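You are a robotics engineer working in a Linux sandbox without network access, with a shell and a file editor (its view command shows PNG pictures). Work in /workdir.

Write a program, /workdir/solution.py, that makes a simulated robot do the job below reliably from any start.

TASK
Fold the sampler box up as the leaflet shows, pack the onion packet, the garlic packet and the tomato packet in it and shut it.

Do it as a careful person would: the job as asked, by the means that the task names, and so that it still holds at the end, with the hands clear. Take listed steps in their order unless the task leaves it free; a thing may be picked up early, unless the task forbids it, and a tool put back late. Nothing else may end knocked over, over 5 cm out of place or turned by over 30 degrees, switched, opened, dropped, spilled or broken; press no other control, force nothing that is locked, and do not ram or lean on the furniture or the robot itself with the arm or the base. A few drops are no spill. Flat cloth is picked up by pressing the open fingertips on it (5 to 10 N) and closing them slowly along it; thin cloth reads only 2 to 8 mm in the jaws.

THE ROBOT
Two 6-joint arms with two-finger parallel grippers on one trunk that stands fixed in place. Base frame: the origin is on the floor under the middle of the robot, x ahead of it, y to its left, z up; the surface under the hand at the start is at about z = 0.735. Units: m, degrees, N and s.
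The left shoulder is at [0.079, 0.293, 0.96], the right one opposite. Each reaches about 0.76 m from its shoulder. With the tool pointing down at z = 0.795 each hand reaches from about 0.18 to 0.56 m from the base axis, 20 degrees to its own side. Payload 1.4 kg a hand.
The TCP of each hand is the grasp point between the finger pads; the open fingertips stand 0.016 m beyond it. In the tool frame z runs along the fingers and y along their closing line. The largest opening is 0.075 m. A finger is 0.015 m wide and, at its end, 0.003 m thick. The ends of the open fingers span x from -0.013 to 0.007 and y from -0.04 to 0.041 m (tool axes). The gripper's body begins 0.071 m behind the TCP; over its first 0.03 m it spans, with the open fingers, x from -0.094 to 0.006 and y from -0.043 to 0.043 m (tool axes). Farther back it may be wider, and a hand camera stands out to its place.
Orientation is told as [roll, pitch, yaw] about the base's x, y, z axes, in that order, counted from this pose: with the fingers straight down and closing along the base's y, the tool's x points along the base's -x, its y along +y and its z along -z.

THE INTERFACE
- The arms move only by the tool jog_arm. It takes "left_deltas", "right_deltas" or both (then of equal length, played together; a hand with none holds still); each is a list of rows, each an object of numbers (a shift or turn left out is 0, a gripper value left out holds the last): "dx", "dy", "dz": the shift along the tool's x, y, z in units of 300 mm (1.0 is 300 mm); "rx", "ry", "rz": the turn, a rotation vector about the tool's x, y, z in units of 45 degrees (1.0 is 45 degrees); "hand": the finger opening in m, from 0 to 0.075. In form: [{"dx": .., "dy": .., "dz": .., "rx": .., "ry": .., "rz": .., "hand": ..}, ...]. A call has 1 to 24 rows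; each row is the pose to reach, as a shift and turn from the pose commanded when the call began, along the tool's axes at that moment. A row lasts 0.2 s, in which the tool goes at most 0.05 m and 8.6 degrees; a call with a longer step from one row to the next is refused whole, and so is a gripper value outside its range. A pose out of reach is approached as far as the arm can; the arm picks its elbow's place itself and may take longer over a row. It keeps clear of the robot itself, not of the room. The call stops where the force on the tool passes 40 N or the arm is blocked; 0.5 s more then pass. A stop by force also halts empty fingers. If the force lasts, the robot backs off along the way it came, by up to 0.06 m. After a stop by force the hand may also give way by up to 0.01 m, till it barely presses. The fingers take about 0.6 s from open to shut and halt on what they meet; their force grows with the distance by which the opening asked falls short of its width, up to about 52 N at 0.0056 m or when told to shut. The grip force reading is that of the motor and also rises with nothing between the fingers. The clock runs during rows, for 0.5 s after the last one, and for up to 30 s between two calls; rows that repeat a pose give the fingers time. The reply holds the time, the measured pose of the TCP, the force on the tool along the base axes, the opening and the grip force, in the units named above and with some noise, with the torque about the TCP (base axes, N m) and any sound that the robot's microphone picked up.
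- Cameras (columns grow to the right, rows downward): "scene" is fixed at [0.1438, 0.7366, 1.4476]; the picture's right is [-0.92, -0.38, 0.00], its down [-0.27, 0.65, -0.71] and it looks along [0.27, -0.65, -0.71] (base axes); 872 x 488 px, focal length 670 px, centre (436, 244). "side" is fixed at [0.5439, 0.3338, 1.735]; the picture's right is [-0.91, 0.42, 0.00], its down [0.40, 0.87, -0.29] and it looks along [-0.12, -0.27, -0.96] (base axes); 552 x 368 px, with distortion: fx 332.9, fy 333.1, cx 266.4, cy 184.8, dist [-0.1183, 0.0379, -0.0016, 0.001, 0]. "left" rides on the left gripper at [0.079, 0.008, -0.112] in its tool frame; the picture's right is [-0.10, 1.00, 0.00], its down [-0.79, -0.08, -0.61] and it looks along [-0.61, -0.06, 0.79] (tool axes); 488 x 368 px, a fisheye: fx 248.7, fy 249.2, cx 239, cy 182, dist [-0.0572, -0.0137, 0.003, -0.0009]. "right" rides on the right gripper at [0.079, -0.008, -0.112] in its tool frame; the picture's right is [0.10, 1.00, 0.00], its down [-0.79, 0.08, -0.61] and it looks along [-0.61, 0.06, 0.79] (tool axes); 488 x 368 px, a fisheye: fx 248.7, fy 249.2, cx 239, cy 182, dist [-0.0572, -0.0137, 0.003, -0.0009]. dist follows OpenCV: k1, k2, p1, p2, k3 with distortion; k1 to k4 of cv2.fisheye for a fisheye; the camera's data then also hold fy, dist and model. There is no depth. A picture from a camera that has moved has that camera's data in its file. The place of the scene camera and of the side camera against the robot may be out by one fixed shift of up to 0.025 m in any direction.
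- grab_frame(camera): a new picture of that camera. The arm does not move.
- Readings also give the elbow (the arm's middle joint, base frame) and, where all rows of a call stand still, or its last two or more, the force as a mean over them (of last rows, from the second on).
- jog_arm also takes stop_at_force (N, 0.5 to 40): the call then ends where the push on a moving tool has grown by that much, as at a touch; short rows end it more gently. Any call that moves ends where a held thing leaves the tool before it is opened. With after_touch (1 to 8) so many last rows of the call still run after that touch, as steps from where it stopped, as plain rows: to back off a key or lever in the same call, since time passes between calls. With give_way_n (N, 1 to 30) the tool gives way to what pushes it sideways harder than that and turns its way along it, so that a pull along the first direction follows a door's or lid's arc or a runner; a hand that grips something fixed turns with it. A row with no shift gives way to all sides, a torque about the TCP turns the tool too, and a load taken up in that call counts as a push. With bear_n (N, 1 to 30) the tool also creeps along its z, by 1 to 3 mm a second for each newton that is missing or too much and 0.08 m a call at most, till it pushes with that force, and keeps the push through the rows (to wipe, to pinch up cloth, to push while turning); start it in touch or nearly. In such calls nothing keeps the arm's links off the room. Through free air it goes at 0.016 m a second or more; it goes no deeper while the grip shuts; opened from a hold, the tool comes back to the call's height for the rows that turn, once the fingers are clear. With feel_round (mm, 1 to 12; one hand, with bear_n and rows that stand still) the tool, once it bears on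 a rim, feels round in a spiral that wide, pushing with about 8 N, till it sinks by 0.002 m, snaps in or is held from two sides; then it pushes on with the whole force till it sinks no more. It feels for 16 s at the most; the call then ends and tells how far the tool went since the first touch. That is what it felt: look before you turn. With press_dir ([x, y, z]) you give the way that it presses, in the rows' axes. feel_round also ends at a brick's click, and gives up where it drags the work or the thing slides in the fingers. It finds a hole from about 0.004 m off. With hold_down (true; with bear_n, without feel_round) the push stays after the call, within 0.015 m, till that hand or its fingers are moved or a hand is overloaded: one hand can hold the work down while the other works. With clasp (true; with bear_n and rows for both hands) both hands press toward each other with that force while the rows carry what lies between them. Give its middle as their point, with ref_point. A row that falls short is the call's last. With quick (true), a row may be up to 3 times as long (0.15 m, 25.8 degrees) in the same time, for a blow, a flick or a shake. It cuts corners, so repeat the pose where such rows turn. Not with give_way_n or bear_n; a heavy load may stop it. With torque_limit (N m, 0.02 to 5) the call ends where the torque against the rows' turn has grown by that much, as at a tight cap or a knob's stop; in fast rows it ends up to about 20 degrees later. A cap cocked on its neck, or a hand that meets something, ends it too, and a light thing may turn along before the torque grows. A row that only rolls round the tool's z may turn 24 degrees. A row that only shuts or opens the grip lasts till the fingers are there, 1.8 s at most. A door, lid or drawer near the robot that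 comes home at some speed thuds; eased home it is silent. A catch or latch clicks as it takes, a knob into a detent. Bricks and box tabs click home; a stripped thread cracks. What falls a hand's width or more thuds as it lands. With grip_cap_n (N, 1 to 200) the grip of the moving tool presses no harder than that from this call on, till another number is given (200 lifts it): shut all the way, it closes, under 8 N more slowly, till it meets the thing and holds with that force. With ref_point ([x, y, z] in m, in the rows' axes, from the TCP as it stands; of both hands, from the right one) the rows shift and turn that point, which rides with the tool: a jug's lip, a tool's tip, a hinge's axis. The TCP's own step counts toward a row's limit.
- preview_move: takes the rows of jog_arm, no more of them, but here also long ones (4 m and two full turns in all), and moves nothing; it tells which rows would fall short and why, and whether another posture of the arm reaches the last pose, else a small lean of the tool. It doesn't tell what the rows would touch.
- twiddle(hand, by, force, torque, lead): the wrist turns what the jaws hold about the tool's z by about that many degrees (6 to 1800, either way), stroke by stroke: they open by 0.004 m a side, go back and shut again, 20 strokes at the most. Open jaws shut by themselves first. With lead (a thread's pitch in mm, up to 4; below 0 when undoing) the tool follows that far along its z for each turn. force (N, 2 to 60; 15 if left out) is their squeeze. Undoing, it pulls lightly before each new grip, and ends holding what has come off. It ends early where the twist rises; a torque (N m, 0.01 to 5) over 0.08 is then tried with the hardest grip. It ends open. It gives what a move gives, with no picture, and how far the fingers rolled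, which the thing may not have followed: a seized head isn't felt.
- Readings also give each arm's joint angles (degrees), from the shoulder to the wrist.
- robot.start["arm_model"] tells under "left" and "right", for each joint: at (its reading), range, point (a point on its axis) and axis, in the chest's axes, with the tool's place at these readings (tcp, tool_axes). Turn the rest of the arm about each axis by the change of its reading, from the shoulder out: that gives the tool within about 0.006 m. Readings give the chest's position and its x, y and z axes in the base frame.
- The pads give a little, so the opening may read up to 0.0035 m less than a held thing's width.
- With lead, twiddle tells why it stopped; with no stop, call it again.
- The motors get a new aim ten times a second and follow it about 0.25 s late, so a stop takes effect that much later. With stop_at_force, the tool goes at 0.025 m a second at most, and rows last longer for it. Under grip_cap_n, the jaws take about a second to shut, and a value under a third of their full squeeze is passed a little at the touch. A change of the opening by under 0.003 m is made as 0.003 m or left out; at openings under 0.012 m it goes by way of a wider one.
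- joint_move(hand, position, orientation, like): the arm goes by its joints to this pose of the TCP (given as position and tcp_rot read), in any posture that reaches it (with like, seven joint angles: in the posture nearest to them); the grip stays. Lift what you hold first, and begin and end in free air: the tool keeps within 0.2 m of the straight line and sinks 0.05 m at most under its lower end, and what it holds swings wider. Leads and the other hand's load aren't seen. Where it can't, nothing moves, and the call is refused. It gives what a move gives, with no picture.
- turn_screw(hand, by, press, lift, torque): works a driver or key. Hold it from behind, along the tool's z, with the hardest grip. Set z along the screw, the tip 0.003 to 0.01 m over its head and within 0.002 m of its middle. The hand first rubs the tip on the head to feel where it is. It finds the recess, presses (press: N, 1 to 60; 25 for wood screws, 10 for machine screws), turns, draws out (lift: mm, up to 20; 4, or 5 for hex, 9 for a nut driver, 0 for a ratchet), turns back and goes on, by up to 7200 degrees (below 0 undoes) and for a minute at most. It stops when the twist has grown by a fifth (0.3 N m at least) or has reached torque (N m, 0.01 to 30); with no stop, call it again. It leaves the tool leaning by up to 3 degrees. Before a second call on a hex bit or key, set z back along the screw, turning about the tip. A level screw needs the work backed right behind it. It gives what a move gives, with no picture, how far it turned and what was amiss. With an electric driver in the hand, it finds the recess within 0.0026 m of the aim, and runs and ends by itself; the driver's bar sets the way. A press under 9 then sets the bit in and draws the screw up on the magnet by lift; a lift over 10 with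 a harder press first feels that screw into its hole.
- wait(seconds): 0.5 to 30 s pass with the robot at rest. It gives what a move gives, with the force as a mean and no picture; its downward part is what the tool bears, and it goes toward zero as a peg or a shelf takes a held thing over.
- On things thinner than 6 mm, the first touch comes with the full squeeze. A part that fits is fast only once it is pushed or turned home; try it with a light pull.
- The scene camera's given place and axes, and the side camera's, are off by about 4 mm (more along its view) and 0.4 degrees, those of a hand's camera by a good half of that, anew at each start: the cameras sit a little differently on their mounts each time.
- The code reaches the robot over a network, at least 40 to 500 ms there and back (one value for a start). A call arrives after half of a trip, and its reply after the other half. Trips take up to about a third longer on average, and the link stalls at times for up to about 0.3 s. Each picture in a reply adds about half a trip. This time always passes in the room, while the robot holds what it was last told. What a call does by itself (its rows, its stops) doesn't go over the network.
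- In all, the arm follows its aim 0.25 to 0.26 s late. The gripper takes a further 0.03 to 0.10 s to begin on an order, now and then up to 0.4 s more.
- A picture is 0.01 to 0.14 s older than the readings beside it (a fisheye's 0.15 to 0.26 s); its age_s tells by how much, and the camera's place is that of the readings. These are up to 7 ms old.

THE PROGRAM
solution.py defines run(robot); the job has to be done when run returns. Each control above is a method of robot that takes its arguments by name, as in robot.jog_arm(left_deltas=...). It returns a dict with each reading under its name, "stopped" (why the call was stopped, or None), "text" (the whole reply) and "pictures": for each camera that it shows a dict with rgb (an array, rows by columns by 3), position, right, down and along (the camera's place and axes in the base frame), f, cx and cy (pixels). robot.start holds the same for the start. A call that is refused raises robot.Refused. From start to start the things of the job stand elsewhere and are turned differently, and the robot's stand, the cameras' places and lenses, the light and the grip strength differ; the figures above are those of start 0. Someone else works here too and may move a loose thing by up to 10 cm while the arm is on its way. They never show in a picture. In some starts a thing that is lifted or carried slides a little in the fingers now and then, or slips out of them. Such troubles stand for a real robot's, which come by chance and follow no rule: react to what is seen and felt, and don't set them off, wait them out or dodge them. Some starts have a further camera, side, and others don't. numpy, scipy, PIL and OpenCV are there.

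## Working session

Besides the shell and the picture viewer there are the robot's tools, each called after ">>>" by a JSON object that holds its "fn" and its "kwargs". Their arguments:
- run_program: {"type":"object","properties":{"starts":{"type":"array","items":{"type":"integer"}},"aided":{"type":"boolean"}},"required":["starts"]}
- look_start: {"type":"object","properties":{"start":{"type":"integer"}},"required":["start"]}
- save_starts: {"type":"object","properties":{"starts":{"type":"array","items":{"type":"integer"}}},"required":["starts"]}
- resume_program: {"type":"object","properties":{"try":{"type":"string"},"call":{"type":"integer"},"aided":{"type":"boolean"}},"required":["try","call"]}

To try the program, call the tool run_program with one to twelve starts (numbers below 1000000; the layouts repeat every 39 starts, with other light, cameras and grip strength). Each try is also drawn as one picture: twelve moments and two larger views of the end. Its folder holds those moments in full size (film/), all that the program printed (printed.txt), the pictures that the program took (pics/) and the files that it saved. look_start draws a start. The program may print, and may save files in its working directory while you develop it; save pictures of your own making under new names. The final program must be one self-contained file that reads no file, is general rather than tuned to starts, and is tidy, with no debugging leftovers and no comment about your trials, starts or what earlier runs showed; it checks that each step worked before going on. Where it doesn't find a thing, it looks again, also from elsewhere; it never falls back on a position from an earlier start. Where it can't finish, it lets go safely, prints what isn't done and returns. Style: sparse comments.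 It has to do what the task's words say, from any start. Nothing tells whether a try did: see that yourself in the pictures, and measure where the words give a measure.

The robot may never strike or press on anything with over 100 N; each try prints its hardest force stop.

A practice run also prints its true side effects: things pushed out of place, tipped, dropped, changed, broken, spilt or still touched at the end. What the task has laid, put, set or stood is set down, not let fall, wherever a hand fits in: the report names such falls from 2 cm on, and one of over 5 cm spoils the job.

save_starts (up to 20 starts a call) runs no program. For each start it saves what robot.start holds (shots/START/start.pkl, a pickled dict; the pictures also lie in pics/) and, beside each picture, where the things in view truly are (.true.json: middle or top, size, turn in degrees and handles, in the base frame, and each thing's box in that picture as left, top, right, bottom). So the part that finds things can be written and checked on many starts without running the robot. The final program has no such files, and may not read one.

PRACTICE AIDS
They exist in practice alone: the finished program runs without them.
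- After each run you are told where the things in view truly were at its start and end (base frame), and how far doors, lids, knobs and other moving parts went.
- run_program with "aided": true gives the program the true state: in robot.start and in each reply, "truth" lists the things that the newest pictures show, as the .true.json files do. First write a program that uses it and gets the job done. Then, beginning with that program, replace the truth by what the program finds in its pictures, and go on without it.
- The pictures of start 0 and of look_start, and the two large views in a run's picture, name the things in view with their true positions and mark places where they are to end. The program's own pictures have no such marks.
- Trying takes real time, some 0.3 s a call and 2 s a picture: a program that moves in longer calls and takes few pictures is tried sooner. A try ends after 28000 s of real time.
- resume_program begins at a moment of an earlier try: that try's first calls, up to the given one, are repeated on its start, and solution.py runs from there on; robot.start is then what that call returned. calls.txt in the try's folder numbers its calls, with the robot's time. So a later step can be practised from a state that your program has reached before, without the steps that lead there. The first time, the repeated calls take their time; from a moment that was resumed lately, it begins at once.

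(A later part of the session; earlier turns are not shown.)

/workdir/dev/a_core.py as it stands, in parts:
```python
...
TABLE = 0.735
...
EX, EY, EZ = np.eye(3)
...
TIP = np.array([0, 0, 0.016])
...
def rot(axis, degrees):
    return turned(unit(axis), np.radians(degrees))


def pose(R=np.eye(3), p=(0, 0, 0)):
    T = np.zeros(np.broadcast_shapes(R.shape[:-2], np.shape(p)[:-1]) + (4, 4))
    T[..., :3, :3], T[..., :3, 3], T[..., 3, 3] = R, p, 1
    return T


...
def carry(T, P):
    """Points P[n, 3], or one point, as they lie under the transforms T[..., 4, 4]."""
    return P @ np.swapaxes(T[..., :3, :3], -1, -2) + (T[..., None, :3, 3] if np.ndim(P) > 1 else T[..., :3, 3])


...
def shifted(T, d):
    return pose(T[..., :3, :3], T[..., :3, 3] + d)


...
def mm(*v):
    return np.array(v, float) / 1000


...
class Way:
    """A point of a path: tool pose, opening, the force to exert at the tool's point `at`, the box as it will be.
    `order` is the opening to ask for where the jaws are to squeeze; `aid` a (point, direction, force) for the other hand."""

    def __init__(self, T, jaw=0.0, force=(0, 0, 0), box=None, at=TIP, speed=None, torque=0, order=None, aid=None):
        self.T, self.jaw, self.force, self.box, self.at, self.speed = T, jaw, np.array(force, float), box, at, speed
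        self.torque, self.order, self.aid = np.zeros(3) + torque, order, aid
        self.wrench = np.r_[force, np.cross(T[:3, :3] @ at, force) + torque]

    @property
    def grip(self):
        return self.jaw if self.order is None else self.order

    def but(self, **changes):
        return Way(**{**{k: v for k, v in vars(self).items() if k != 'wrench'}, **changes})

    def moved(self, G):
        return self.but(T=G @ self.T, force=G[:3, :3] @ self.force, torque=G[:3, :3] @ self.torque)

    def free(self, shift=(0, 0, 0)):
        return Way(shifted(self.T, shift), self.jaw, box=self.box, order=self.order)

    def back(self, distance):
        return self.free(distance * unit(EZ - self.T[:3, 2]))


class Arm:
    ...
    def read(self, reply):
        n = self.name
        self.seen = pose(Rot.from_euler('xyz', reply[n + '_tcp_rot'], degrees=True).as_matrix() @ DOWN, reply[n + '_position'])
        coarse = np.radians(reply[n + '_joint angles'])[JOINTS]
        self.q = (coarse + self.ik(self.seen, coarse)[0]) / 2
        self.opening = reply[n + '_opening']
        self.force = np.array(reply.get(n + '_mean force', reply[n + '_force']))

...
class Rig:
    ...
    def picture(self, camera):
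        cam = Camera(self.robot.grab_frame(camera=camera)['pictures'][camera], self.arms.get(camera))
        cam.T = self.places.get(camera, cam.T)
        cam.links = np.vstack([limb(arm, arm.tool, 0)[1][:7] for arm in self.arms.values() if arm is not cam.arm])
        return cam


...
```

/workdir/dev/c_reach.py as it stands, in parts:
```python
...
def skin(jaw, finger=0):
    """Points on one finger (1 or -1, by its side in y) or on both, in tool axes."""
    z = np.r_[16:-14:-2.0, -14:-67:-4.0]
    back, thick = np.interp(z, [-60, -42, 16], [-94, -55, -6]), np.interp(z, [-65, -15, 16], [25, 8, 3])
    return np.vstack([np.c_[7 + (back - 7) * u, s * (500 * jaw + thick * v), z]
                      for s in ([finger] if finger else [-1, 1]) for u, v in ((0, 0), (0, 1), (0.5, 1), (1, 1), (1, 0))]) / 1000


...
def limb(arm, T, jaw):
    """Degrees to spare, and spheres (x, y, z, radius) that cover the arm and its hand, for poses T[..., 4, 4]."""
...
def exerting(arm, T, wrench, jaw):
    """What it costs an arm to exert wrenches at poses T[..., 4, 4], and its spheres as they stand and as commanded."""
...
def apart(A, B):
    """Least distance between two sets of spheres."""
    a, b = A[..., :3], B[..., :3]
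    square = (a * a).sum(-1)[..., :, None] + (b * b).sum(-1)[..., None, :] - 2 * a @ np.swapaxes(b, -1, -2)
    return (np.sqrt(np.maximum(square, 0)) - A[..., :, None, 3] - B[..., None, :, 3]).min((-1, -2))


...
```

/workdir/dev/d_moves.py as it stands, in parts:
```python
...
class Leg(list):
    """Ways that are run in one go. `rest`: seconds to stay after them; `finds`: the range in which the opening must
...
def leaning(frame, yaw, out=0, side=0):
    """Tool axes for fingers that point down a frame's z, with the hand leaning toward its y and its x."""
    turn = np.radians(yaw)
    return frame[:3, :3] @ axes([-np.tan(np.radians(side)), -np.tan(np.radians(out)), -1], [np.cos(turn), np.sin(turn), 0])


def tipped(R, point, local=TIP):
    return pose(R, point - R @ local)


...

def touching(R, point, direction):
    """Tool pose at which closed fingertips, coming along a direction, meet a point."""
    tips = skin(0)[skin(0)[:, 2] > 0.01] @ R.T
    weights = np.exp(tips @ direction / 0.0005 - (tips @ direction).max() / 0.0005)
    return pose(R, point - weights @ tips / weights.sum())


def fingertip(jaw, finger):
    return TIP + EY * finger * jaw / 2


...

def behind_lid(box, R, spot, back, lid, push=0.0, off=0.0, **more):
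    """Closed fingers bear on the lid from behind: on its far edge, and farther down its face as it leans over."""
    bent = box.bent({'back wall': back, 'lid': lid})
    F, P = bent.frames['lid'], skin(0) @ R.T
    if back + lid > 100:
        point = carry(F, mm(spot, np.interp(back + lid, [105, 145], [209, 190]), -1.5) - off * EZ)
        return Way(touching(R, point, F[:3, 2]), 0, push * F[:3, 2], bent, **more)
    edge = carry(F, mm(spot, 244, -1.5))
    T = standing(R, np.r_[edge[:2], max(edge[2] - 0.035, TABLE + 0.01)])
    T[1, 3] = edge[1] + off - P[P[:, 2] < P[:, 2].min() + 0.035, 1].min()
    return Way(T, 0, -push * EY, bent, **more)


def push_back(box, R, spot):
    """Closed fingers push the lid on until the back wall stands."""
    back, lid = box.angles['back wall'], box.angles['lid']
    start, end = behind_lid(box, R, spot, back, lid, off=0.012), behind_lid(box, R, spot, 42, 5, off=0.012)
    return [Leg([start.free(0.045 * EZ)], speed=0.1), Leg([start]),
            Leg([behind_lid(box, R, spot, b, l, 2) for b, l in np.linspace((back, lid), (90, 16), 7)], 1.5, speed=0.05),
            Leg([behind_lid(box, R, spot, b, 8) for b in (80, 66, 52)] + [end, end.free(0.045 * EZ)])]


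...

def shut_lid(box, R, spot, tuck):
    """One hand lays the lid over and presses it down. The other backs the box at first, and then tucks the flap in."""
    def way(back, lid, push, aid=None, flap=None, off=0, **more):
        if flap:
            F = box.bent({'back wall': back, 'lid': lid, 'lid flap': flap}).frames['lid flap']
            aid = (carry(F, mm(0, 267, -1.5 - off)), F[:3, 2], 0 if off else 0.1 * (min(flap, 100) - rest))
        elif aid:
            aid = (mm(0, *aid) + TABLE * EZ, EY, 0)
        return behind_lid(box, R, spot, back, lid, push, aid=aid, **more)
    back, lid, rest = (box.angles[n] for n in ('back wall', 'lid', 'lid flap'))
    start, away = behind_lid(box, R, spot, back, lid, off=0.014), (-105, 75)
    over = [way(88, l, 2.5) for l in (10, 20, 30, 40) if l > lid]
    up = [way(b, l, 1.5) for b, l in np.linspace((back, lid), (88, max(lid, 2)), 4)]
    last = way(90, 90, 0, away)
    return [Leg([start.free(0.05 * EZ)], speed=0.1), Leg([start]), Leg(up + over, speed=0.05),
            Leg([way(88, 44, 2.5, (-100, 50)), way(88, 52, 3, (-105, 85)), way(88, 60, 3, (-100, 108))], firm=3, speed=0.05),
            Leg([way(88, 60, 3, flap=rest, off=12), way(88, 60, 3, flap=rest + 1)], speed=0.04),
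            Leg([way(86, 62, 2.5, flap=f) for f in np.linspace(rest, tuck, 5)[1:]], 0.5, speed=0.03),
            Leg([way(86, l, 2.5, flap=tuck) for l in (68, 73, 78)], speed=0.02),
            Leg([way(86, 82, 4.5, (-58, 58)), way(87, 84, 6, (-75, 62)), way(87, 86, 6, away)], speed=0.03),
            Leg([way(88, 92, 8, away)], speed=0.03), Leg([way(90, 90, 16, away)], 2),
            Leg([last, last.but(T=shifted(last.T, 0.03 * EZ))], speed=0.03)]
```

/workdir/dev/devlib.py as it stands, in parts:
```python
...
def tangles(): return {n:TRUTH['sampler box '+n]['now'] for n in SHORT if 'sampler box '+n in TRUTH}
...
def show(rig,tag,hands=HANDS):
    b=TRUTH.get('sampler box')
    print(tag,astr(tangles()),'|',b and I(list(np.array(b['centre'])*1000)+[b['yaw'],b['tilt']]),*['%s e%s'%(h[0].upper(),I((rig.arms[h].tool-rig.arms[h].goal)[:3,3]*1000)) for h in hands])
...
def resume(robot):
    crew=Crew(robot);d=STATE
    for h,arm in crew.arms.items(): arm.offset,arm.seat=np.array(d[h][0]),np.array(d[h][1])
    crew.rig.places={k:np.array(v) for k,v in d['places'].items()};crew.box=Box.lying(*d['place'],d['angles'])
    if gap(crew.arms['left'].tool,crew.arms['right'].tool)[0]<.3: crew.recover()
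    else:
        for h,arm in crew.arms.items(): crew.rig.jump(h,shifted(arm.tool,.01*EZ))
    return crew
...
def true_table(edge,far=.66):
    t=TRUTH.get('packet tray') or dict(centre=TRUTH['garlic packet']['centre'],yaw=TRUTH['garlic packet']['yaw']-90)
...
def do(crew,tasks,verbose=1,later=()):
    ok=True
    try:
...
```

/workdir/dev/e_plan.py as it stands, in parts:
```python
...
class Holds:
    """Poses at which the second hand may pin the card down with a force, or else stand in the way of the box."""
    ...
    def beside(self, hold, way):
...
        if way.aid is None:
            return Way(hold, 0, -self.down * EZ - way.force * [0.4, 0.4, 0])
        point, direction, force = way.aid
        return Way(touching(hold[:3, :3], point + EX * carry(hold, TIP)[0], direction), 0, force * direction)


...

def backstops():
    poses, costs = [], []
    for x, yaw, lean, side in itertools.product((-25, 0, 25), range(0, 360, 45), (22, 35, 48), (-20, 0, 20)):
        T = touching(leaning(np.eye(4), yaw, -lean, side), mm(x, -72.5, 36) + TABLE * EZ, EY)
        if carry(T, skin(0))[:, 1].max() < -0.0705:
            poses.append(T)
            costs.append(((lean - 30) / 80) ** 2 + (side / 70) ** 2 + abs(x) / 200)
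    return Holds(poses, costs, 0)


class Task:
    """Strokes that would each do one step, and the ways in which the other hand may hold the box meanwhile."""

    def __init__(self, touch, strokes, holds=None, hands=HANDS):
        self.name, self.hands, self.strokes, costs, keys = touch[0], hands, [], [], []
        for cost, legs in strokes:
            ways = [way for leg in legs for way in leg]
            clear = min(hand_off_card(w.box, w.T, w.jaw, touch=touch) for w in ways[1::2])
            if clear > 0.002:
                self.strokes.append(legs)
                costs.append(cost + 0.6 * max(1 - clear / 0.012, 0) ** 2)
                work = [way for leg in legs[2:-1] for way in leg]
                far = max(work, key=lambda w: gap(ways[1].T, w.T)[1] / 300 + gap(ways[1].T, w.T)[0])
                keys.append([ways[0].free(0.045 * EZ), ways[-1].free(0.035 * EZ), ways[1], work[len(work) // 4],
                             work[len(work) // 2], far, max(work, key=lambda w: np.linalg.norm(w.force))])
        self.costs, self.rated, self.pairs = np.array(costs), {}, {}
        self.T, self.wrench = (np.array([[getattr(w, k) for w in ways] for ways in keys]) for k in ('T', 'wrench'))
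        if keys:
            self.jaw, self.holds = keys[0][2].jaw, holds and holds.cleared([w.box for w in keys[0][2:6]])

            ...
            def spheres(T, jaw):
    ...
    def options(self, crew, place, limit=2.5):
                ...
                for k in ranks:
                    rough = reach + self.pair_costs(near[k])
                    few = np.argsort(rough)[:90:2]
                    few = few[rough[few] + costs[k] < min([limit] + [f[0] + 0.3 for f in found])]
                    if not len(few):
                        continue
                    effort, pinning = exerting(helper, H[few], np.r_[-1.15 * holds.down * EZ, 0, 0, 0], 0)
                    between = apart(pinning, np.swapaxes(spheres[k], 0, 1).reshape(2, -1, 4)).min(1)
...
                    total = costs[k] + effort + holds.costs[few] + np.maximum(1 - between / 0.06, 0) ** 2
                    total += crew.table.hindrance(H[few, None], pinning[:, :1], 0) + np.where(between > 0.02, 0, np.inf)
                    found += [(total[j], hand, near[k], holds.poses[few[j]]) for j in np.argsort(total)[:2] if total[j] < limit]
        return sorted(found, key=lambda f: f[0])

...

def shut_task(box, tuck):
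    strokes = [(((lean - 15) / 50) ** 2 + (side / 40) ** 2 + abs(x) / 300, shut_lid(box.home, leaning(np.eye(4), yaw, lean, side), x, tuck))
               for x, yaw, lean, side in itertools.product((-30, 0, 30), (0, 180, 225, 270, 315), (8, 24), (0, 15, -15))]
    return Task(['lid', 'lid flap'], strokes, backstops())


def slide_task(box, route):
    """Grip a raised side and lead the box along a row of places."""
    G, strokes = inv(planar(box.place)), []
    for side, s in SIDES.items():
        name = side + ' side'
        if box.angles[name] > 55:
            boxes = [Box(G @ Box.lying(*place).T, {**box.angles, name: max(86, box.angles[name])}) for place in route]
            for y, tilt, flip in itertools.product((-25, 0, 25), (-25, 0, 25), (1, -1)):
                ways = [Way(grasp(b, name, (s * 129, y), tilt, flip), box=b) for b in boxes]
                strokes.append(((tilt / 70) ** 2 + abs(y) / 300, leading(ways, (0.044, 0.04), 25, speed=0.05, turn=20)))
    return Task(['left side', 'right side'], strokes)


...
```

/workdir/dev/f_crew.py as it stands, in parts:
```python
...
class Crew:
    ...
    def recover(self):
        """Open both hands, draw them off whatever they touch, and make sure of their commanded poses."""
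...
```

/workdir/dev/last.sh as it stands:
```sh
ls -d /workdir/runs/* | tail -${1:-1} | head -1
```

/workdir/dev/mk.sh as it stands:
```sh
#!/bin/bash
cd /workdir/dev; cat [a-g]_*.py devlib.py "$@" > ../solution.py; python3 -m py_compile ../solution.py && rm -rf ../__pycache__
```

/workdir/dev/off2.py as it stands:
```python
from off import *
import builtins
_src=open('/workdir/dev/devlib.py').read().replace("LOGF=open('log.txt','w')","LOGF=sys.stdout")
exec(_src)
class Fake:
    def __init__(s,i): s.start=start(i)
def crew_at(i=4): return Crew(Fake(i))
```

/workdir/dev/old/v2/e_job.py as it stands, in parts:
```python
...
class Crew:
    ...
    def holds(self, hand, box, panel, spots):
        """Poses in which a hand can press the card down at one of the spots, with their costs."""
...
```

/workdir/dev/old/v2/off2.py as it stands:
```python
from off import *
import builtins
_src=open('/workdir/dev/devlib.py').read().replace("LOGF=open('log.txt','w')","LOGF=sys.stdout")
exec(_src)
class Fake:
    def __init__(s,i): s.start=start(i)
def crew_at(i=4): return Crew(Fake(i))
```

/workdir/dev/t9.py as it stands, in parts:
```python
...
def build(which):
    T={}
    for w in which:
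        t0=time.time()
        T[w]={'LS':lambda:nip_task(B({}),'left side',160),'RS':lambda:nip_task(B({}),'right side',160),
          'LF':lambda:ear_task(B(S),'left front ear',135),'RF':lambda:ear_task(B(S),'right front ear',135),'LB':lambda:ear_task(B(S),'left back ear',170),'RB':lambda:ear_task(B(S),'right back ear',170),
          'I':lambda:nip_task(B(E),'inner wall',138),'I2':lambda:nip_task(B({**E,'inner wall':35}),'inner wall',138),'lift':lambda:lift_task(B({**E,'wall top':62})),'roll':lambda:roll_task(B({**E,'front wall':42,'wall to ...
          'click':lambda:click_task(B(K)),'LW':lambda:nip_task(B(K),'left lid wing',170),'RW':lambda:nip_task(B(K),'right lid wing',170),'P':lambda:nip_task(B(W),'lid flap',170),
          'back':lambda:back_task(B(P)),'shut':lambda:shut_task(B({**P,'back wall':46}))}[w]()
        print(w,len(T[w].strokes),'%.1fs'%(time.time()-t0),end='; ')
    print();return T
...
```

```bash
cd /workdir/dev; sed -i "s/shut_task(B({\*\*P,'back wall':46}))/shut_task(B({**P,'back wall':43,'lid flap':56}),104),'back2':lambda:back_task(B({**P,'back wall':19}))/" t9.py; python3 t9.py shut back back2| head -20
```

```text
shut 86 1.8s; back 38 0.8s; back2 86 0.9s; 
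yaw:    -120     -90      -60      -30      0        30       60      
shut 32 ........ ........ ........ 335..... 11111222 11111122 ........ 
shut 37 ........ ........ ........ 33345... 11111222 11111123 ........ 
shut 42 ........ ........ ........ 223456.. 11111222 1111112. 3....... 
shut 47 ........ ........ ........ 6....... 12112223 211112.. ........ 1.4s
back 32 22222256 22222246 22211156 2222236. 4332225. 33333255 ........ 
back 37 12222367 22222257 2211145. 2222256. 4643345. 43222356 44433467 
back 42 22245... ........ 2222358. 222256.. 434..57. .433346. 4322256. 
back 47 2....... ........ ..2356.. 23356... .456.... ....5... .43346.. 2.2s
back2 32 234..... ........ 4323346. 5433336. 1222349. 4344357. ........ 
back2 37 ........ ........ ........ 2233359. 2222367. 3222225. ........ 
back2 42 ........ ........ ........ 223447.. 212356.. 222225.. ........ 
back2 47 ........ ........ ........ 44588... 223567.. 22224... 322..... 1.3s
```

>>> {"fn": "resume_program", "kwargs": {"try": "048_start11", "call": 442, "aided": true}}

```text
start 11: the program ran to its end; ended at 1102 s after 151 calls; force stops 0; side effects: none; picture: runs/059_start11/film.png
truly, at the start (base frame, m): sampler box middle [0.375, 0.141, 0.736], turned -5.0 degrees; onion packet middle [0.541, -0.25, 0.751], turned 141.0 degrees; sampler box inside top [0.375, 0.142, 0.738], turned -5.0 degrees; garlic packet middle [0.47, -0.198, 0.751], turned 144.0 degrees; tomato packet middle [0.398, -0.147, 0.751], turned 147.0 degrees; sampler box front wall middle [0.367, 0.048, 0.736], turned to -0.0 degrees (shut 90.0, open 0.0); sampler box left side middle [0.255, 0.151, 0.736], turned to 0.0 degrees (shut 90.0, open 0.0); sampler box left front ear middle [0.247, 0.056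, 0.736], turned to -0.0 degrees (shut 90.0, open 0.0); sampler box wall top middle [0.365, 0.021, 0.736], turned to -0.0 degrees (shut 90.0, open 0.0); sampler box inner wall middle [0.362, -0.005, 0.736], turned to 0.0 degrees (shut 90.0, open 0.0); sampler box back wall middle [0.382, 0.233, 0.736], turned to -0.0 degrees (shut 90.0, open 0.0); sampler box left back ear middle [0.263, 0.242, 0.736], turned to 0.0 degrees (shut 90.0, open 0.0); sampler box right side middle [0.494, 0.131, 0.736], turned to 0.0 degrees (shut 90.0, open 0.0); sampler box right front ear middle [0.486, 0.036, 0.736], turned to -0.0 degrees (shut 90.0, open 0.0); sampler box right back ear middle [0.502, 0.223, 0.736], turned to 0.0 degrees (shut 90.0, open 0.0); sampler box lid middle [0.39, 0.32, 0.736], turned to -0.0 degrees (shut 90.0, open 0.0)
truly, at the end (base frame, m): sampler box middle [0.358, 0.016, 0.736], turned -12.0 degrees; onion packet middle [0.302, 0.041, 0.748], turned 166.0 degrees; sampler box inside top [0.359, 0.018, 0.738], turned -12.0 degrees; garlic packet middle [0.361, 0.028, 0.748], turned 168.0 degrees; tomato packet middle [0.418, 0.016, 0.748], turned 165.0 degrees; sampler box lid flap middle [0.39, 0.165, 0.899], turned to 61.6 degrees (shut 90.0, open 0.0); sampler box left lid wing middle [0.292, 0.151, 0.838], turned to 85.5 degrees (shut 90.0, open 0.0); sampler box lid middle [0.386, 0.146, 0.827], turned to 15.1 degrees (shut 90.0, open 0.0); sampler box right lid wing middle [0.473, 0.113, 0.838], turned to 88.8 degrees (shut 90.0, open 0.0); sampler box left back ear middle [0.303, 0.094, 0.76], turned to 92.2 degrees (shut 90.0, open 0.0); sampler box back wall middle [0.376, 0.1, 0.754], turned to 46.4 degrees (shut 90.0, open 0.0); packet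 tray middle [0.47, -0.199, 0.74], turned 55.0 degrees; sampler box wall top middle [0.345, -0.048, 0.784], turned to 89.9 degrees (shut 90.0, open 0.0); sampler box front wall middle [0.344, -0.052, 0.76], turned to 89.4 degrees (shut 90.0, open 0.0); sampler box left side middle [0.264, 0.036, 0.76], turned to 89.5 degrees (shut 90.0, open 0.0); sampler box right back ear middle [0.441, 0.066, 0.76], turned to 89.5 degrees (shut 90.0, open 0.0)
truly, parts that move: sampler box front wall turns from 90 (shut) to 0 (open) degrees: -0 at the start, -0 to 90 on the way, 89.4 at the end; sampler box left side turns from 90 (shut) to 0 (open) degrees: 0 at the start, 0 to 89.7 on the way, 89.5 at the end; sampler box left front ear turns from 90 (shut) to 0 (open) degrees: -0 at the start, -0 to 89.6 on the way, 89.6 at the end; sampler box wall top turns from 90 (shut) to 0 (open) degrees: -0 at the start, -0 to 90 on the way, 89.9 at the end; sampler box inner wall turns from 90 (shut) to 0 (open) degrees: 0 at the start, 0 to 102.5 on the way, 89.2 at the end; sampler box back wall turns from 90 (shut) to 0 (open) degrees: -0 at the start, -0.2 to 90.6 on the way, 46.4 at the end; sampler box left back ear turns from 90 (shut) to 0 (open) degrees: 0 at the start, 0 to 165.4 on the way, 92.2 at the end; sampler box right side turns from 90 (shut) to 0 (open) degrees: 0 at the start, 0 to 89.2 on the way, 89.2 at the end
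```

```bash
cd /workdir/dev; cat $(./last.sh)/log.txt | grep -v "^   jaw 5[156]\|held\|open 0"
```

```text
> lid flap left z 0,-4,-100 x -100,0,0 hold None err 0,3,0 t 806.4 cpu 0.2
  = LS90 RS89 LB81 RB69 T90? I89 LW86 RW89 P18 | 367,116,737,-12,0
> lid flap left z 0,-4,-100 x -100,0,0 hold None err 2,3,0 t 821.0 cpu 0.2
  = LS90 RS89 LB81 RB69 T90 I89 LW86 RW89 P65 | 367,116,737,-12,0
> right back ear left z 0,0,-100 x -71,71,0 hold -60,-35,4 err 2,3,0 t 845.0 cpu 0.2
  = LS90 RS89 LB81 RB90 LF90 RF90? F89 T90 I89 LW86? RW89 P65? | 367,116,736,-12,0
> left back ear left z 0,0,-100 x 0,-100,0 hold 60,-35,4 err 5,1,0 t 867.3 cpu 0.2
  = LS90 RS89 LB93 RB90 LF90 RF90? F89 T90 I89 LW86 RW89? P65? | 367,116,736,-12,0
> left lid wing left z -2,-26,-97 x 0,97,-26 hold -20,-15,4 err 2,3,0 t 891.8 cpu 0.2
  = LS90 RS89 LB93 RB90? LF90 RF90? F89 T90 I89 B31 LW86? RW89 P61 | 368,116,736,-13,0
> lid left z 0,-9,-100 x 0,-100,9 hold 20,-15,6 err 3,5,1 t 926.7 cpu 0.2
  = LS90 RS89 LB93? RB90 LF90 RF90? F89 T90 I89 B43 L4 LW86 RW89? P61 | 368,116,736,-13,0
mark back t 948.3
> floor right z 0,47,-88 x 0,-88,-47 hold None err 4,4,0 t 965.1 cpu 0.2
    onion -54,10,2 179.9999999999868 0    garlic 171,-283,5 156.9999999999868 0    tomato 89,-249,5 159.9999999999868 0
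> floor right z 0,47,-88 x 0,-88,-47 hold None err 3,2,0 t 990.6 cpu 0.2
    onion -54,10,2 179.9999999999868 0    garlic 170,-283,5 156.9999999999868 0    tomato 57,12,2 178.9999999999868 0
> floor right z 0,47,-88 x 0,-88,-47 hold None err 4,3,0 t 1015.4 cpu 0.1
    onion -60,10,2 177.9999999999868 0    garlic 0,10,2 -179.0000000000132 0    tomato 57,12,2 178.9999999999868 0
mark pack t 1024.5
> lid left z 24,-40,-89 x -74,-67,10 hold 4,-78,30 err 3,6,1 t 1033.1 cpu 0.2
   jaw 0.0/0.0 e -1,0,2 F 0,-1,2 x 0,0,0 lag 9 
   jaw 0.0/0.0 e -5,-1,0 F 0,3,5 x 0,0,0 lag 12 B91 L37
   jaw 0.0/0.0 e -7,-1,-1 F -1,3,5 x 0,0,0 lag 14 B61 L18 aid e 1,1,0 box -1,-99,0 0
   jaw 0.0/0.0 e -7,-1,-1 F -1,2,5 x 0,0,0 lag 14 B61 L18 aid e 2,-1,2 box -1,-99,0 0
   jaw 0.0/0.0 e -7,-1,-1 F -2,0,3 x 0,0,0 lag 12 B60 L18 aid e 6,13,12 box -1,-99,0 0
   jaw 0.0/0.0 e -10,2,-7 F 0,1,2 x 0,0,0 lag 8 B60 L20 aid e 5,17,17 box 1,-107,0 0
   jaw 0.0/0.0 e -17,8,-16 F 0,1,2 x 0,0,0 lag 9 B61 L18 aid e -1,1,-2 box 0,-108,0 0
   jaw 0.0/0.0 e -21,12,-16 F 1,3,8 x 0,0,0 lag 15 B56 L24 aid e -1,0,-3 box 0,-108,0 1
   jaw 0.0/0.0 e -46,28,-45 F -1,1,2 x 0,0,0 lag 5 B55 L17 aid e -1,0,-3 box -1,-110,0 0
   jaw 0.0/0.0 e 3,5,-3 F 0,1,-4 x 0,0,0 lag 14 B64 L18 aid e -2,0,-2 box 4,-108,0 1
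  = LS90? RS89? LB92 RB90 LF90 RF90? F89 T90 I89 B63 L18 LW86 RW89 P62 | 351,15,740,-9,3
end LS90 RS89? LB92 RB90? LF90? RF90? F89 T90 I89 B46 L15 LW86 RW89 P62 | 358,16,736,-12,0
end LS90 RS89? LB92 RB90 LF90? RF90? F89 T90 I89? B46 L15 LW86 RW89 P62 | 358,16,736,-12,0
```

```bash
cd /workdir/dev; cp ../runs/059_start11/state_pack.py s11_pack.py; grep -n " 1024.5 s" ../runs/059_start11/calls.txt
python3 - <<'E'
s=open('d_moves.py').read()
a=s.index('def touching');b=s.index('def fingertip')
s=s[:a]+'''def touching(R, point, direction, jaw=0.0, finger=0):
    """Tool pose at which a fingertip, or both, coming along a direction meet a point."""
    tips = skin(jaw, finger)[skin(jaw, finger)[:, 2] > 0.01] @ R.T
    weights = np.exp((tips @ direction - (tips @ direction).max()) / 0.0005)
    return pose(R, point - weights @ tips / weights.sum())


'''+s[b:]
a=s.index('def behind_lid');b=s.index('def push_back')
s=s[:a]+'''def behind_lid(box, R, spot, back, lid, push=0.0, off=0.0, jaw=0.0, **more):
    """The foremost finger bears on the lid from behind: on its far edge, and farther down its face as it leans over."""
    bent, finger = box.bent({'back wall': back, 'lid': lid}), -int(np.sign(R[1, 1])) if jaw else 0
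    F, P, tip = bent.frames['lid'], skin(jaw, finger) @ R.T, fingertip(jaw, finger)
    if back + lid > 80:
        point = carry(F, mm(spot, np.interp(back + lid, [105, 150], [209, 180]), -1.5) - off * EZ)
        return Way(touching(R, point, F[:3, 2], jaw, finger), jaw, push * F[:3, 2], bent, tip, **more)
    edge = carry(F, mm(spot, 244, -1.5))
    T = tipped(R, edge, tip)
    T[1:3, 3] = edge[1] + off - P[P[:, 2] < P[:, 2].min() + 0.035, 1].min(), max(edge[2] - 0.035, TABLE + 0.01) - P[:, 2].min()
    return Way(T, jaw, -push * EY, bent, tip, **more)


'''+s[b:]
a=s.index('def shut_lid')
s=s[:a]+'''def shut_lid(box, spot, side, yaw, tuck):
    """One hand lays the lid over, its other finger behind the back wall, and presses it down.
    The second hand backs the box at first, and then tucks the flap in."""
    def way(back, lid, push, aid=None, flap=None, off=0.0, brace=0.0):
        state = box.bent({'back wall': back, 'lid': lid, 'lid flap': flap or (90 if lid > 66 else rest)})
        if flap:
            F = state.frames['lid flap']
            aid = (carry(F, mm(0, 267, -1.5) - off * EZ), F[:3, 2], 0 if off else 0.1 * (min(flap, 100) - rest))
        elif aid:
            aid = (mm(0, *aid) + TABLE * EZ, EY, 0)
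        R = leaning(np.eye(4), yaw, np.interp(back + lid, [100, 150, 180], [20, 38, 24]), side)
        jaw = round(np.interp(back + lid, [150, 180], [0.07, 0.075]), 4)
        way = behind_lid(state, R, spot, back, lid, push, 0 if flap else off, jaw, aid=aid)
        return way.but(force=way.force - brace * EY)
    back, lid, rest = (box.angles[n] for n in ('back wall', 'lid', 'lid flap'))
    start, away = way(back, lid, 0, off=0.016), (-105, 75)
    over = [way(b, l, 1.5) for b, l in np.linspace((back, lid), (88, max(lid, 2)), 4)] + [way(88, l, 2.5) for l in (12, 24, 36, 46) if l > lid]
    last = way(90, 90, 0, away)
    return [Leg([start.free(0.05 * EZ)], speed=0.1), Leg([start]), Leg(over, speed=0.05), Leg([way(88, 55, 3), way(88, 62, 3)], firm=3, speed=0.04),
            Leg([way(88, 62, 3, aid) for aid in ((-100, 48), (-104, 104))] + [way(88, 62, 3, None, rest, 0.012)], firm=3),
            Leg([way(86, 65, 2.5, None, f, brace=0.05 * (f - rest)) for f in np.linspace(rest, tuck, 5)], 0.5, speed=0.03),
            Leg([way(86, l, 2.5, None, tuck, brace=2) for l in (70, 75, 79)], speed=0.02),
            Leg([way(86, 82, 4.5, (-58, 58)), way(87, 84, 6, (-75, 62)), way(87, 86, 6, away)], speed=0.03),
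            Leg([way(88, 92, 8, away)], speed=0.03), Leg([way(90, 90, 16, away)], 2),
            Leg([last, last.but(T=shifted(last.T, mm(0, 20, 35)))], speed=0.03)]
'''
open('d_moves.py','w').write(s)
s=open('e_plan.py').read()
a=s.index('def shut_task');b=s.index('def slide_task')
s=s[:a]+'''def shut_task(box, tuck):
    strokes = [((side / 40) ** 2 + abs(x) / 300, shut_lid(box.home, x, side, yaw, tuck))
               for x, yaw, side in itertools.product((-25, 0, 25), (0, 180), (0, 14, -14, 28, -28))]
    return Task(['lid', 'lid flap', 'back wall'], strokes, backstops())


'''+s[b:]
open('e_plan.py','w').write(s)
E
cat > x5.py <<'E'
def main(robot):
    crew=resume(robot);crew.rig.picture('scene');crew.table=true_table(.217);crew.box=crew.box.bent(tangles())
    do(crew,[shut_task(crew.box,104)])
    crew.recover()
    crew.rig.rest(3);crew.rig.picture('scene');crew.rig.rest(1);show(crew.rig,'end',[])
    crew.rig.rest(20);show(crew.rig,'end',[])
E
./mk.sh x5.py s11_pack.py; python3 t9.py shut back2| head -20
```

```text
565:565 1024.5 s jog_arm
566:566 1024.5 s grab_frame
shut 20 0.8s; back2 86 0.9s; 
yaw:    -120     -90      -60      -30      0        30       60      
shut 32 ........ ........ ........ 0023346. 00000001 22222334 ........ 
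shut 37 ........ ........ ........ 112234.. 00000011 00000012 ........ 
shut 42 ........ ........ ........ 22234... 00000012 0000001. ........ 
shut 47 ........ ........ ........ ........ 00000123 100001.. 4....... 0.9s
back2 32 234..... ........ 4323346. 5433336. 1222349. 4344357. ........ 
back2 37 ........ ........ ........ 2233359. 2222367. 3222225. ........ 
back2 42 ........ ........ ........ 223447.. 212356.. 222225.. ........ 
back2 47 ........ ........ ........ 44588... 223567.. 22224... 322..... 1.3s
```

>>> {"fn": "resume_program", "kwargs": {"try": "059_start11", "call": 566, "aided": true}}

```text
start 11: the program ran to its end; ended at 1114 s after 40 calls; force stops 0; side effects: none; picture: runs/060_start11/film.png
truly, at the start (base frame, m): sampler box middle [0.375, 0.141, 0.736], turned -5.0 degrees; onion packet middle [0.541, -0.25, 0.751], turned 141.0 degrees; sampler box inside top [0.375, 0.142, 0.738], turned -5.0 degrees; garlic packet middle [0.47, -0.198, 0.751], turned 144.0 degrees; tomato packet middle [0.398, -0.147, 0.751], turned 147.0 degrees; sampler box front wall middle [0.367, 0.048, 0.736], turned to -0.0 degrees (shut 90.0, open 0.0); sampler box left side middle [0.255, 0.151, 0.736], turned to 0.0 degrees (shut 90.0, open 0.0); sampler box left front ear middle [0.247, 0.056, 0.736], turned to -0.0 degrees (shut 90.0, open 0.0); sampler box wall top middle [0.365, 0.021, 0.736], turned to -0.0 degrees (shut 90.0, open 0.0); sampler box inner wall middle [0.362, -0.005, 0.736], turned to 0.0 degrees (shut 90.0, open 0.0); sampler box back wall middle [0.382, 0.233, 0.736], turned to -0.0 degrees (shut 90.0, open 0.0); sampler box left back ear middle [0.263, 0.242, 0.736], turned to 0.0 degrees (shut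 90.0, open 0.0); sampler box right side middle [0.494, 0.131, 0.736], turned to 0.0 degrees (shut 90.0, open 0.0); sampler box right front ear middle [0.486, 0.036, 0.736], turned to -0.0 degrees (shut 90.0, open 0.0); sampler box right back ear middle [0.502, 0.223, 0.736], turned to 0.0 degrees (shut 90.0, open 0.0); sampler box lid middle [0.39, 0.32, 0.736], turned to -0.0 degrees (shut 90.0, open 0.0)
truly, at the end (base frame, m): sampler box middle [0.36, 0.056, 0.736], turned -11.0 degrees; onion packet middle [0.303, 0.077, 0.748], turned 166.0 degrees; sampler box inside top [0.36, 0.057, 0.738], turned -11.0 degrees; garlic packet middle [0.361, 0.066, 0.748], turned 168.0 degrees; tomato packet middle [0.418, 0.057, 0.748], turned 167.0 degrees; sampler box lid flap middle [0.378, 0.147, 0.91], turned to 65.0 degrees (shut 90.0, open 0.0); sampler box left lid wing middle [0.285, 0.159, 0.841], turned to 85.8 degrees (shut 90.0, open 0.0); sampler box lid middle [0.38, 0.158, 0.836], turned to 35.1 degrees (shut 90.0, open 0.0); sampler box left back ear middle [0.303, 0.132, 0.76], turned to 92.6 degrees (shut 90.0, open 0.0); sampler box right lid wing middle [0.467, 0.124, 0.841], turned to 88.9 degrees (shut 90.0, open 0.0); sampler box back wall middle [0.376, 0.138, 0.755], turned to 50.1 degrees (shut 90.0, open 0.0); packet tray middle [0.47, -0.198, 0.74], turned 54.0 degrees; sampler box left side middle [0.265, 0.074, 0.76], turned to 89.4 degrees (shut 90.0, open 0.0); sampler box right back ear middle [0.442, 0.107, 0.76], turned to 89.9 degrees (shut 90.0, open 0.0); sampler box wall top middle [0.347, -0.009, 0.784], turned to 89.6 degrees (shut 90.0, open 0.0); sampler box left front ear middle [0.281, 0.004, 0.76], turned to 89.6 degrees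 (shut 90.0, open 0.0)
truly, parts that move: sampler box front wall turns from 90 (shut) to 0 (open) degrees: -0 at the start, -0 to 89.4 on the way, 89.4 at the end; sampler box left side turns from 90 (shut) to 0 (open) degrees: 0 at the start, 0 to 89.6 on the way, 89.4 at the end; sampler box left front ear turns from 90 (shut) to 0 (open) degrees: -0 at the start, -0 to 89.6 on the way, 89.6 at the end; sampler box wall top turns from 90 (shut) to 0 (open) degrees: -0 at the start, -0 to 90 on the way, 89.6 at the end; sampler box inner wall turns from 90 (shut) to 0 (open) degrees: 0 at the start, 0 to 89.6 on the way, 89.6 at the end; sampler box back wall turns from 90 (shut) to 0 (open) degrees: -0 at the start, -0.1 to 90.6 on the way, 50.1 at the end; sampler box left back ear turns from 90 (shut) to 0 (open) degrees: 0 at the start, 0 to 165.4 on the way, 92.6 at the end; sampler box right side turns from 90 (shut) to 0 (open) degrees: 0 at the start, 0 to 89.2 on the way, 89.2 at the end
```

```bash
cd /workdir/dev; cat $(./last.sh)/log.txt
```

```text
> lid left z 23,-33,-91 x -97,-8,-21 hold 4,-78,30 err 1,4,0 t 1038.0 cpu 0.2
   jaw 70.0/70.0 e -1,0,0 F 1,0,2 x 0,0,0 lag 9 LF90
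   jaw 70.0/70.0 e -4,-4,4 F 0,1,4 x 0,0,0 lag 13 LF90 B91 L44
   jaw 69.5/70.0 e -3,-2,15 F -5,2,16 x 0,0,-3 lag 35 LF90 B91 L49
   jaw 69.5/70.0 e -3,-3,15 F -4,1,15 x 0,0,-3 lag 35 LF90? B91 L49 P66 aid e 0,1,4 box 2,-6,0 0
   jaw 69.5/70.2 e -3,-5,17 F -3,2,12 x 0,0,0 lag 26 LF90 B91 L48 P106 aid e -3,5,3 box 3,-6,0 0
   jaw 72.0/72.5 e -1,-5,27 F 1,7,15 x 0,0,0 lag 26 LF90 B91 L54 P112 aid e 1,12,13 box 3,-7,0 0
   jaw 71.7/73.8 e -1,-6,30 F 0,4,21 x 0,0,0 lag 43 LF90 B91 L59 P65 aid e 1,1,-2 box 3,-7,0 0
   jaw 73.7/75.0 e -1,-7,35 F -2,3,27 x 0,0,0 lag 55 LF90 B91 L62 P65 aid e 1,0,-2 box 4,-8,0 0
   jaw 73.5/75.0 e -4,-6,28 F -1,1,32 x 0,0,0 lag 74 LF90 B91 L63 P65 aid e 1,0,-2 box 4,-7,0 0
   jaw 74.7/75.0 e 4,-5,6 F 0,-1,-2 x 0,0,0 lag 9 LF90 B88 L56 P65 aid e 1,-1,-2 box 5,-7,0 0
  = LS90? RS89? LB93 RB90 LF90 F89 T90 I90 B62 L39 LW86 RW89 P65 | 361,56,736,-11,0
end LS89 RS89? LB93 RB90 LF90 F89? T90 I90? B50 L35 LW86 RW89 P65 | 360,56,736,-11,0
end LS89 RS89? LB93 RB90 LF90 F89? T90 I90? B50 L35 LW86 RW89 P65 | 360,56,736,-11,0
```

```bash
cd /workdir/dev; python3 - <<'E'
s=open('d_moves.py').read()
s=s.replace("[105, 150], [209, 180]","[105, 145], [209, 175]")
s=s.replace("        jaw = round(np.interp(back + lid, [150, 180], [0.07, 0.075]), 4)\n","        jaw = 0.064 if flap or lid == 82 else 0.075\n")
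open('d_moves.py','w').write(s)
E
./mk.sh x5.py s11_pack.py
```

```text
(no output)
```

>>> {"fn": "resume_program", "kwargs": {"try": "059_start11", "call": 566, "aided": true}}

```text
start 11: the program ran to its end; ended at 1107 s after 32 calls; force stops 0; side effects: none; picture: runs/061_start11/film.png
truly, at the start (base frame, m): sampler box middle [0.375, 0.141, 0.736], turned -5.0 degrees; onion packet middle [0.541, -0.25, 0.751], turned 141.0 degrees; sampler box inside top [0.375, 0.142, 0.738], turned -5.0 degrees; garlic packet middle [0.47, -0.198, 0.751], turned 144.0 degrees; tomato packet middle [0.398, -0.147, 0.751], turned 147.0 degrees; sampler box front wall middle [0.367, 0.048, 0.736], turned to -0.0 degrees (shut 90.0, open 0.0); sampler box left side middle [0.255, 0.151, 0.736], turned to 0.0 degrees (shut 90.0, open 0.0); sampler box left front ear middle [0.247, 0.056, 0.736], turned to -0.0 degrees (shut 90.0, open 0.0); sampler box wall top middle [0.365, 0.021, 0.736], turned to -0.0 degrees (shut 90.0, open 0.0); sampler box inner wall middle [0.362, -0.005, 0.736], turned to 0.0 degrees (shut 90.0, open 0.0); sampler box back wall middle [0.382, 0.233, 0.736], turned to -0.0 degrees (shut 90.0, open 0.0); sampler box left back ear middle [0.263, 0.242, 0.736], turned to 0.0 degrees (shut 90.0, open 0.0); sampler box right side middle [0.494, 0.131, 0.736], turned to 0.0 degrees (shut 90.0, open 0.0); sampler box right front ear middle [0.486, 0.036, 0.736], turned to -0.0 degrees (shut 90.0, open 0.0); sampler box right back ear middle [0.502, 0.223, 0.736], turned to 0.0 degrees (shut 90.0, open 0.0); sampler box lid middle [0.39, 0.32, 0.736], turned to -0.0 degrees (shut 90.0, open 0.0)
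truly, at the end (base frame, m): sampler box middle [0.373, 0.094, 0.736], turned -9.0 degrees; onion packet middle [0.315, 0.117, 0.748], turned 168.0 degrees; sampler box inside top [0.373, 0.095, 0.738], turned -9.0 degrees; garlic packet middle [0.373, 0.107, 0.748], turned 171.0 degrees; tomato packet middle [0.431, 0.1, 0.748], turned 169.0 degrees; sampler box lid flap middle [0.38, 0.146, 0.911], turned to 31.2 degrees (shut 90.0, open 0.0); sampler box left lid wing middle [0.29, 0.171, 0.834], turned to 85.9 degrees (shut 90.0, open 0.0); sampler box lid middle [0.385, 0.175, 0.836], turned to 52.2 degrees (shut 90.0, open 0.0); sampler box left back ear middle [0.313, 0.17, 0.76], turned to 88.9 degrees (shut 90.0, open 0.0); sampler box back wall middle [0.385, 0.176, 0.755], turned to 52.0 degrees (shut 90.0, open 0.0); sampler box right lid wing middle [0.474, 0.144, 0.834], turned to 88.3 degrees (shut 90.0, open 0.0); sampler box left side middle [0.277, 0.108, 0.76], turned to 89.5 degrees (shut 90.0, open 0.0); sampler box right back ear middle [0.452, 0.149, 0.76], turned to 88.2 degrees (shut 90.0, open 0.0); packet tray middle [0.47, -0.198, 0.74], turned 54.0 degrees; sampler box left front ear middle [0.296, 0.039, 0.76], turned to 89.6 degrees (shut 90.0, open 0.0); sampler box wall top middle [0.363, 0.028, 0.784], turned to 89.8 degrees (shut 90.0, open 0.0)
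truly, parts that move: sampler box front wall turns from 90 (shut) to 0 (open) degrees: -0 at the start, -0 to 89.4 on the way, 89.4 at the end; sampler box left side turns from 90 (shut) to 0 (open) degrees: 0 at the start, 0 to 89.5 on the way, 89.5 at the end; sampler box left front ear turns from 90 (shut) to 0 (open) degrees: -0 at the start, -0 to 89.6 on the way, 89.6 at the end; sampler box wall top turns from 90 (shut) to 0 (open) degrees: -0 at the start, -0 to 90 on the way, 89.8 at the end; sampler box inner wall turns from 90 (shut) to 0 (open) degrees: 0 at the start, 0 to 89.3 on the way, 89.3 at the end; sampler box back wall turns from 90 (shut) to 0 (open) degrees: -0 at the start, -0 to 90.6 on the way, 52 at the end; sampler box left back ear turns from 90 (shut) to 0 (open) degrees: 0 at the start, 0 to 92.7 on the way, 88.9 at the end; sampler box right side turns from 90 (shut) to 0 (open) degrees: 0 at the start, 0 to 89.2 on the way, 89.2 at the end
```

```bash
cd /workdir/dev; cat $(./last.sh)/log.txt
```

```text
> lid left z 23,-33,-91 x -97,-8,-21 hold 4,-78,30 err 1,4,0 t 1038.1 cpu 0.2
   jaw 75.0/75.0 e -1,0,-1 F 0,0,2 x 0,0,0 lag 9 LF90
   jaw 75.0/75.0 e -5,-6,3 F 1,0,5 x 0,0,0 lag 13 LF90 B91 L46
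   jaw 75.0/75.0 e -5,-6,3 F -4,-1,4 x 0,0,0 lag 14 LF90 B90 L62
   jaw 64.5/64.0 e -4,-4,-1 F 5,3,0 x 0,0,0 lag 2 LF90? B90 L62 aid e 0,2,4 box 2,-8,0 0
   jaw 64.5/64.0 e -4,-1,-6 F 2,4,1 x 0,0,0 lag 9 LB89 LF90 B85 L75 P69 aid e -3,-2,2 box 3,-3,0 0
   jaw 64.3/64.0 e -3,4,-5 F 4,5,1 x 0,0,0 lag 10 LB89 LF90 B86 L85 P54 aid e 0,1,7 box 5,0,0 0
   jaw 75.0/75.0 e -3,1,-2 F 4,4,7 x 0,0,0 lag 20 LB90 LF90 B90 L85 P40 aid e 0,-2,-3 box 5,0,0 0
   jaw 75.0/75.0 e -3,2,4 F 3,5,9 x 0,0,0 lag 27 LB90 LF90 B91 L86 P34 aid e 0,-2,-3 box 5,0,0 0
   jaw 75.0/75.0 e -4,4,1 F 2,4,16 x 0,0,0 lag 51 LB90 LF90 B90 L88 P10 aid e 0,-2,-3 box 5,0,0 0
   jaw 75.0/75.0 e 1,0,0 F 0,0,-3 x 0,0,0 lag 13 LB89 LF90 B83 L65 P31 aid e 0,-3,-4 box 6,-1,0 0
  = LS90? RS89? LB89 RB88 LF90 F89 T90 I89 B64 L58 LW86 RW88 P31 | 373,94,736,-9,0
end LS90 RS89? LB89 RB88 LF90 F89? T90 I89? B52 L52 LW86 RW88 P31 | 373,94,736,-9,0
end LS90 RS89? LB89 RB88 LF90 F89? T90 I89? B52 L52 LW86 RW88 P31 | 373,94,736,-9,0
```

```bash
cd /workdir/dev; python3 - <<'E'
s=open('a_core.py').read()
s=s.replace("`aid` a (point, direction, force) for the other hand.","`aid` tells the other hand's part (see Holds).")
open('a_core.py','w').write(s)
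s=open('d_moves.py').read()
a=s.index('def shut_lid')
s=s[:a]+'''def shut_lid(box, spot, side, yaw, tuck):
    """One hand lays the lid over, its other finger behind the back wall, and presses it down.
    The second hand backs the box at first, and then pushes the flap's edge in over the front wall."""
    def way(back, lid, push, aid=None, jaw=0.075, off=0.0):
        R = leaning(np.eye(4), yaw, np.interp(back + lid, [100, 150, 180], [20, 38, 24]), side)
        way = behind_lid(box.bent({'lid flap': 95} if lid > 63 else {}), R, spot, back, lid, push, off, jaw, aid=aid)
        return way.but(force=way.force - 0.6 * aid[2] * EY) if aid else way
    back, lid = box.angles['back wall'], box.angles['lid']
    start, inside, away = way(back, lid, 0, off=0.016), (tuck - 60, 55, 5), (-100, 70, 0)
    over = [way(b, l, 1.5) for b, l in np.linspace((back, lid), (88, max(lid, 2)), 4)] + [way(88, l, 2.5) for l in (12, 24, 36, 46) if l > lid]
    last = way(90, 90, 0, away)
    return [Leg([start.free(0.05 * EZ)], speed=0.1), Leg([start]), Leg(over, speed=0.05), Leg([way(88, 55, 3), way(88, 61, 3)], firm=3, speed=0.04),
            Leg([way(88, 63, 2.5, (-102, 48, 0)), way(88, 67, 2.5, (-98, 62, 0), 0.063)]),
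            Leg([way(86, 69, push, aid, 0.063) for push, aid in ((2.5, (-82, 63, 0)), (3, (-71, 58, 2)), (3.5, inside))], 0.5, speed=0.025),
            Leg([way(86, 74, 4, inside, 0.063), way(86, 79, 5, inside, 0.063)], speed=0.02),
            Leg([way(87, 82, 6, (-66, 57, 0), 0.063), way(87, 86, 6, away)], speed=0.03),
            Leg([way(88, 92, 9, away)], speed=0.03), Leg([way(90, 90, 18, away)], 2),
            Leg([last, last.but(T=shifted(last.T, mm(0, 20, 35)))], speed=0.03)]
'''
open('d_moves.py','w').write(s)
s=open('e_plan.py').read()
s=s.replace("""        point, direction, force = way.aid
        return Way(touching(hold[:3, :3], point + EX * carry(hold, TIP)[0], direction), 0, force * direction)
""","""        y, z, push = way.aid
        return Way(touching(rot(EX, -20) @ hold[:3, :3], mm(1000 * carry(hold, TIP)[0], y, z) + TABLE * EZ, EY), 0, push * EY)
""")
s=s.replace('''"""What the second hand does at a Way of the first."""''','''"""What the second hand does at a Way of the first: it stays, or stands more upright at the Way's (y, z, push)."""''')
a=s.index('def backstops');b=s.index('class Task')
s=s[:a]+'''def backstops():
    poses, costs = [], []
    for x, yaw, lean, side in itertools.product((-25, 0, 25), range(0, 360, 45), (6, 14), (-24, -12, 0, 12, 24)):
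        R = leaning(np.eye(4), yaw, -lean, side)
        P = carry(touching(R, np.zeros(3), EY), skin(0))
        if P[P[:, 2] < 0.056, 1].max() < 0.009 and P[(P[:, 2] > 0.015) & (P[:, 2] < 0.025), 1].max() > -0.0025:
            poses.append(touching(rot(EX, 20) @ R, mm(x, -72.5, 36) + TABLE * EZ, EY))
            costs.append((side / 60) ** 2 + abs(x) / 200)
    return Holds(poses, costs, 0)


'''+s[b:]
s=s.replace("""                    between = np.minimum(between, apart(limb(helper, shifted(H[few], 0.06 * EZ), 0)[1], spheres[k, :2 if holds.down else None, 0].reshape(-1, 4)))
""","""                    between = np.minimum(between, apart(limb(helper, shifted(H[few], 0.06 * EZ), 0)[1], spheres[k, :2, 0].reshape(-1, 4)))
                    if self.aided:
                        more, aiding = exerting(helper, G @ [holds.beside(holds.poses[j], self.aided).T for j in few], np.zeros(6), 0)
                        effort, between = np.maximum(effort, more), np.minimum(between, apart(aiding[:, 0], spheres[k, :, 0].reshape(-1, 4)))
""")
s=s.replace("""            self.jaw, self.holds = keys""","""            self.aided = max((w for w in ways if w.aid), key=lambda w: w.aid[0], default=None)
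            self.jaw, self.holds = keys""")
open('e_plan.py','w').write(s)
E
sed -i 's/,104)/,10)/' x5.py t9.py; ./mk.sh x5.py s11_pack.py;python3 t9.py shut | head -20
```

```text
shut 22 0.7s; 
yaw:    -120     -90      -60      -30      0        30       60      
shut 32 ........ ........ ........ 123..... 00000014 33333335 ........ 
shut 37 ........ ........ ........ 1245.... 00000024 1000112. ........ 
shut 42 ........ ........ ........ 33357... 0000014. 2111123. ........ 
shut 47 ........ ........ ........ ........ 0001124. 211012.. 65...... 1.4s
```

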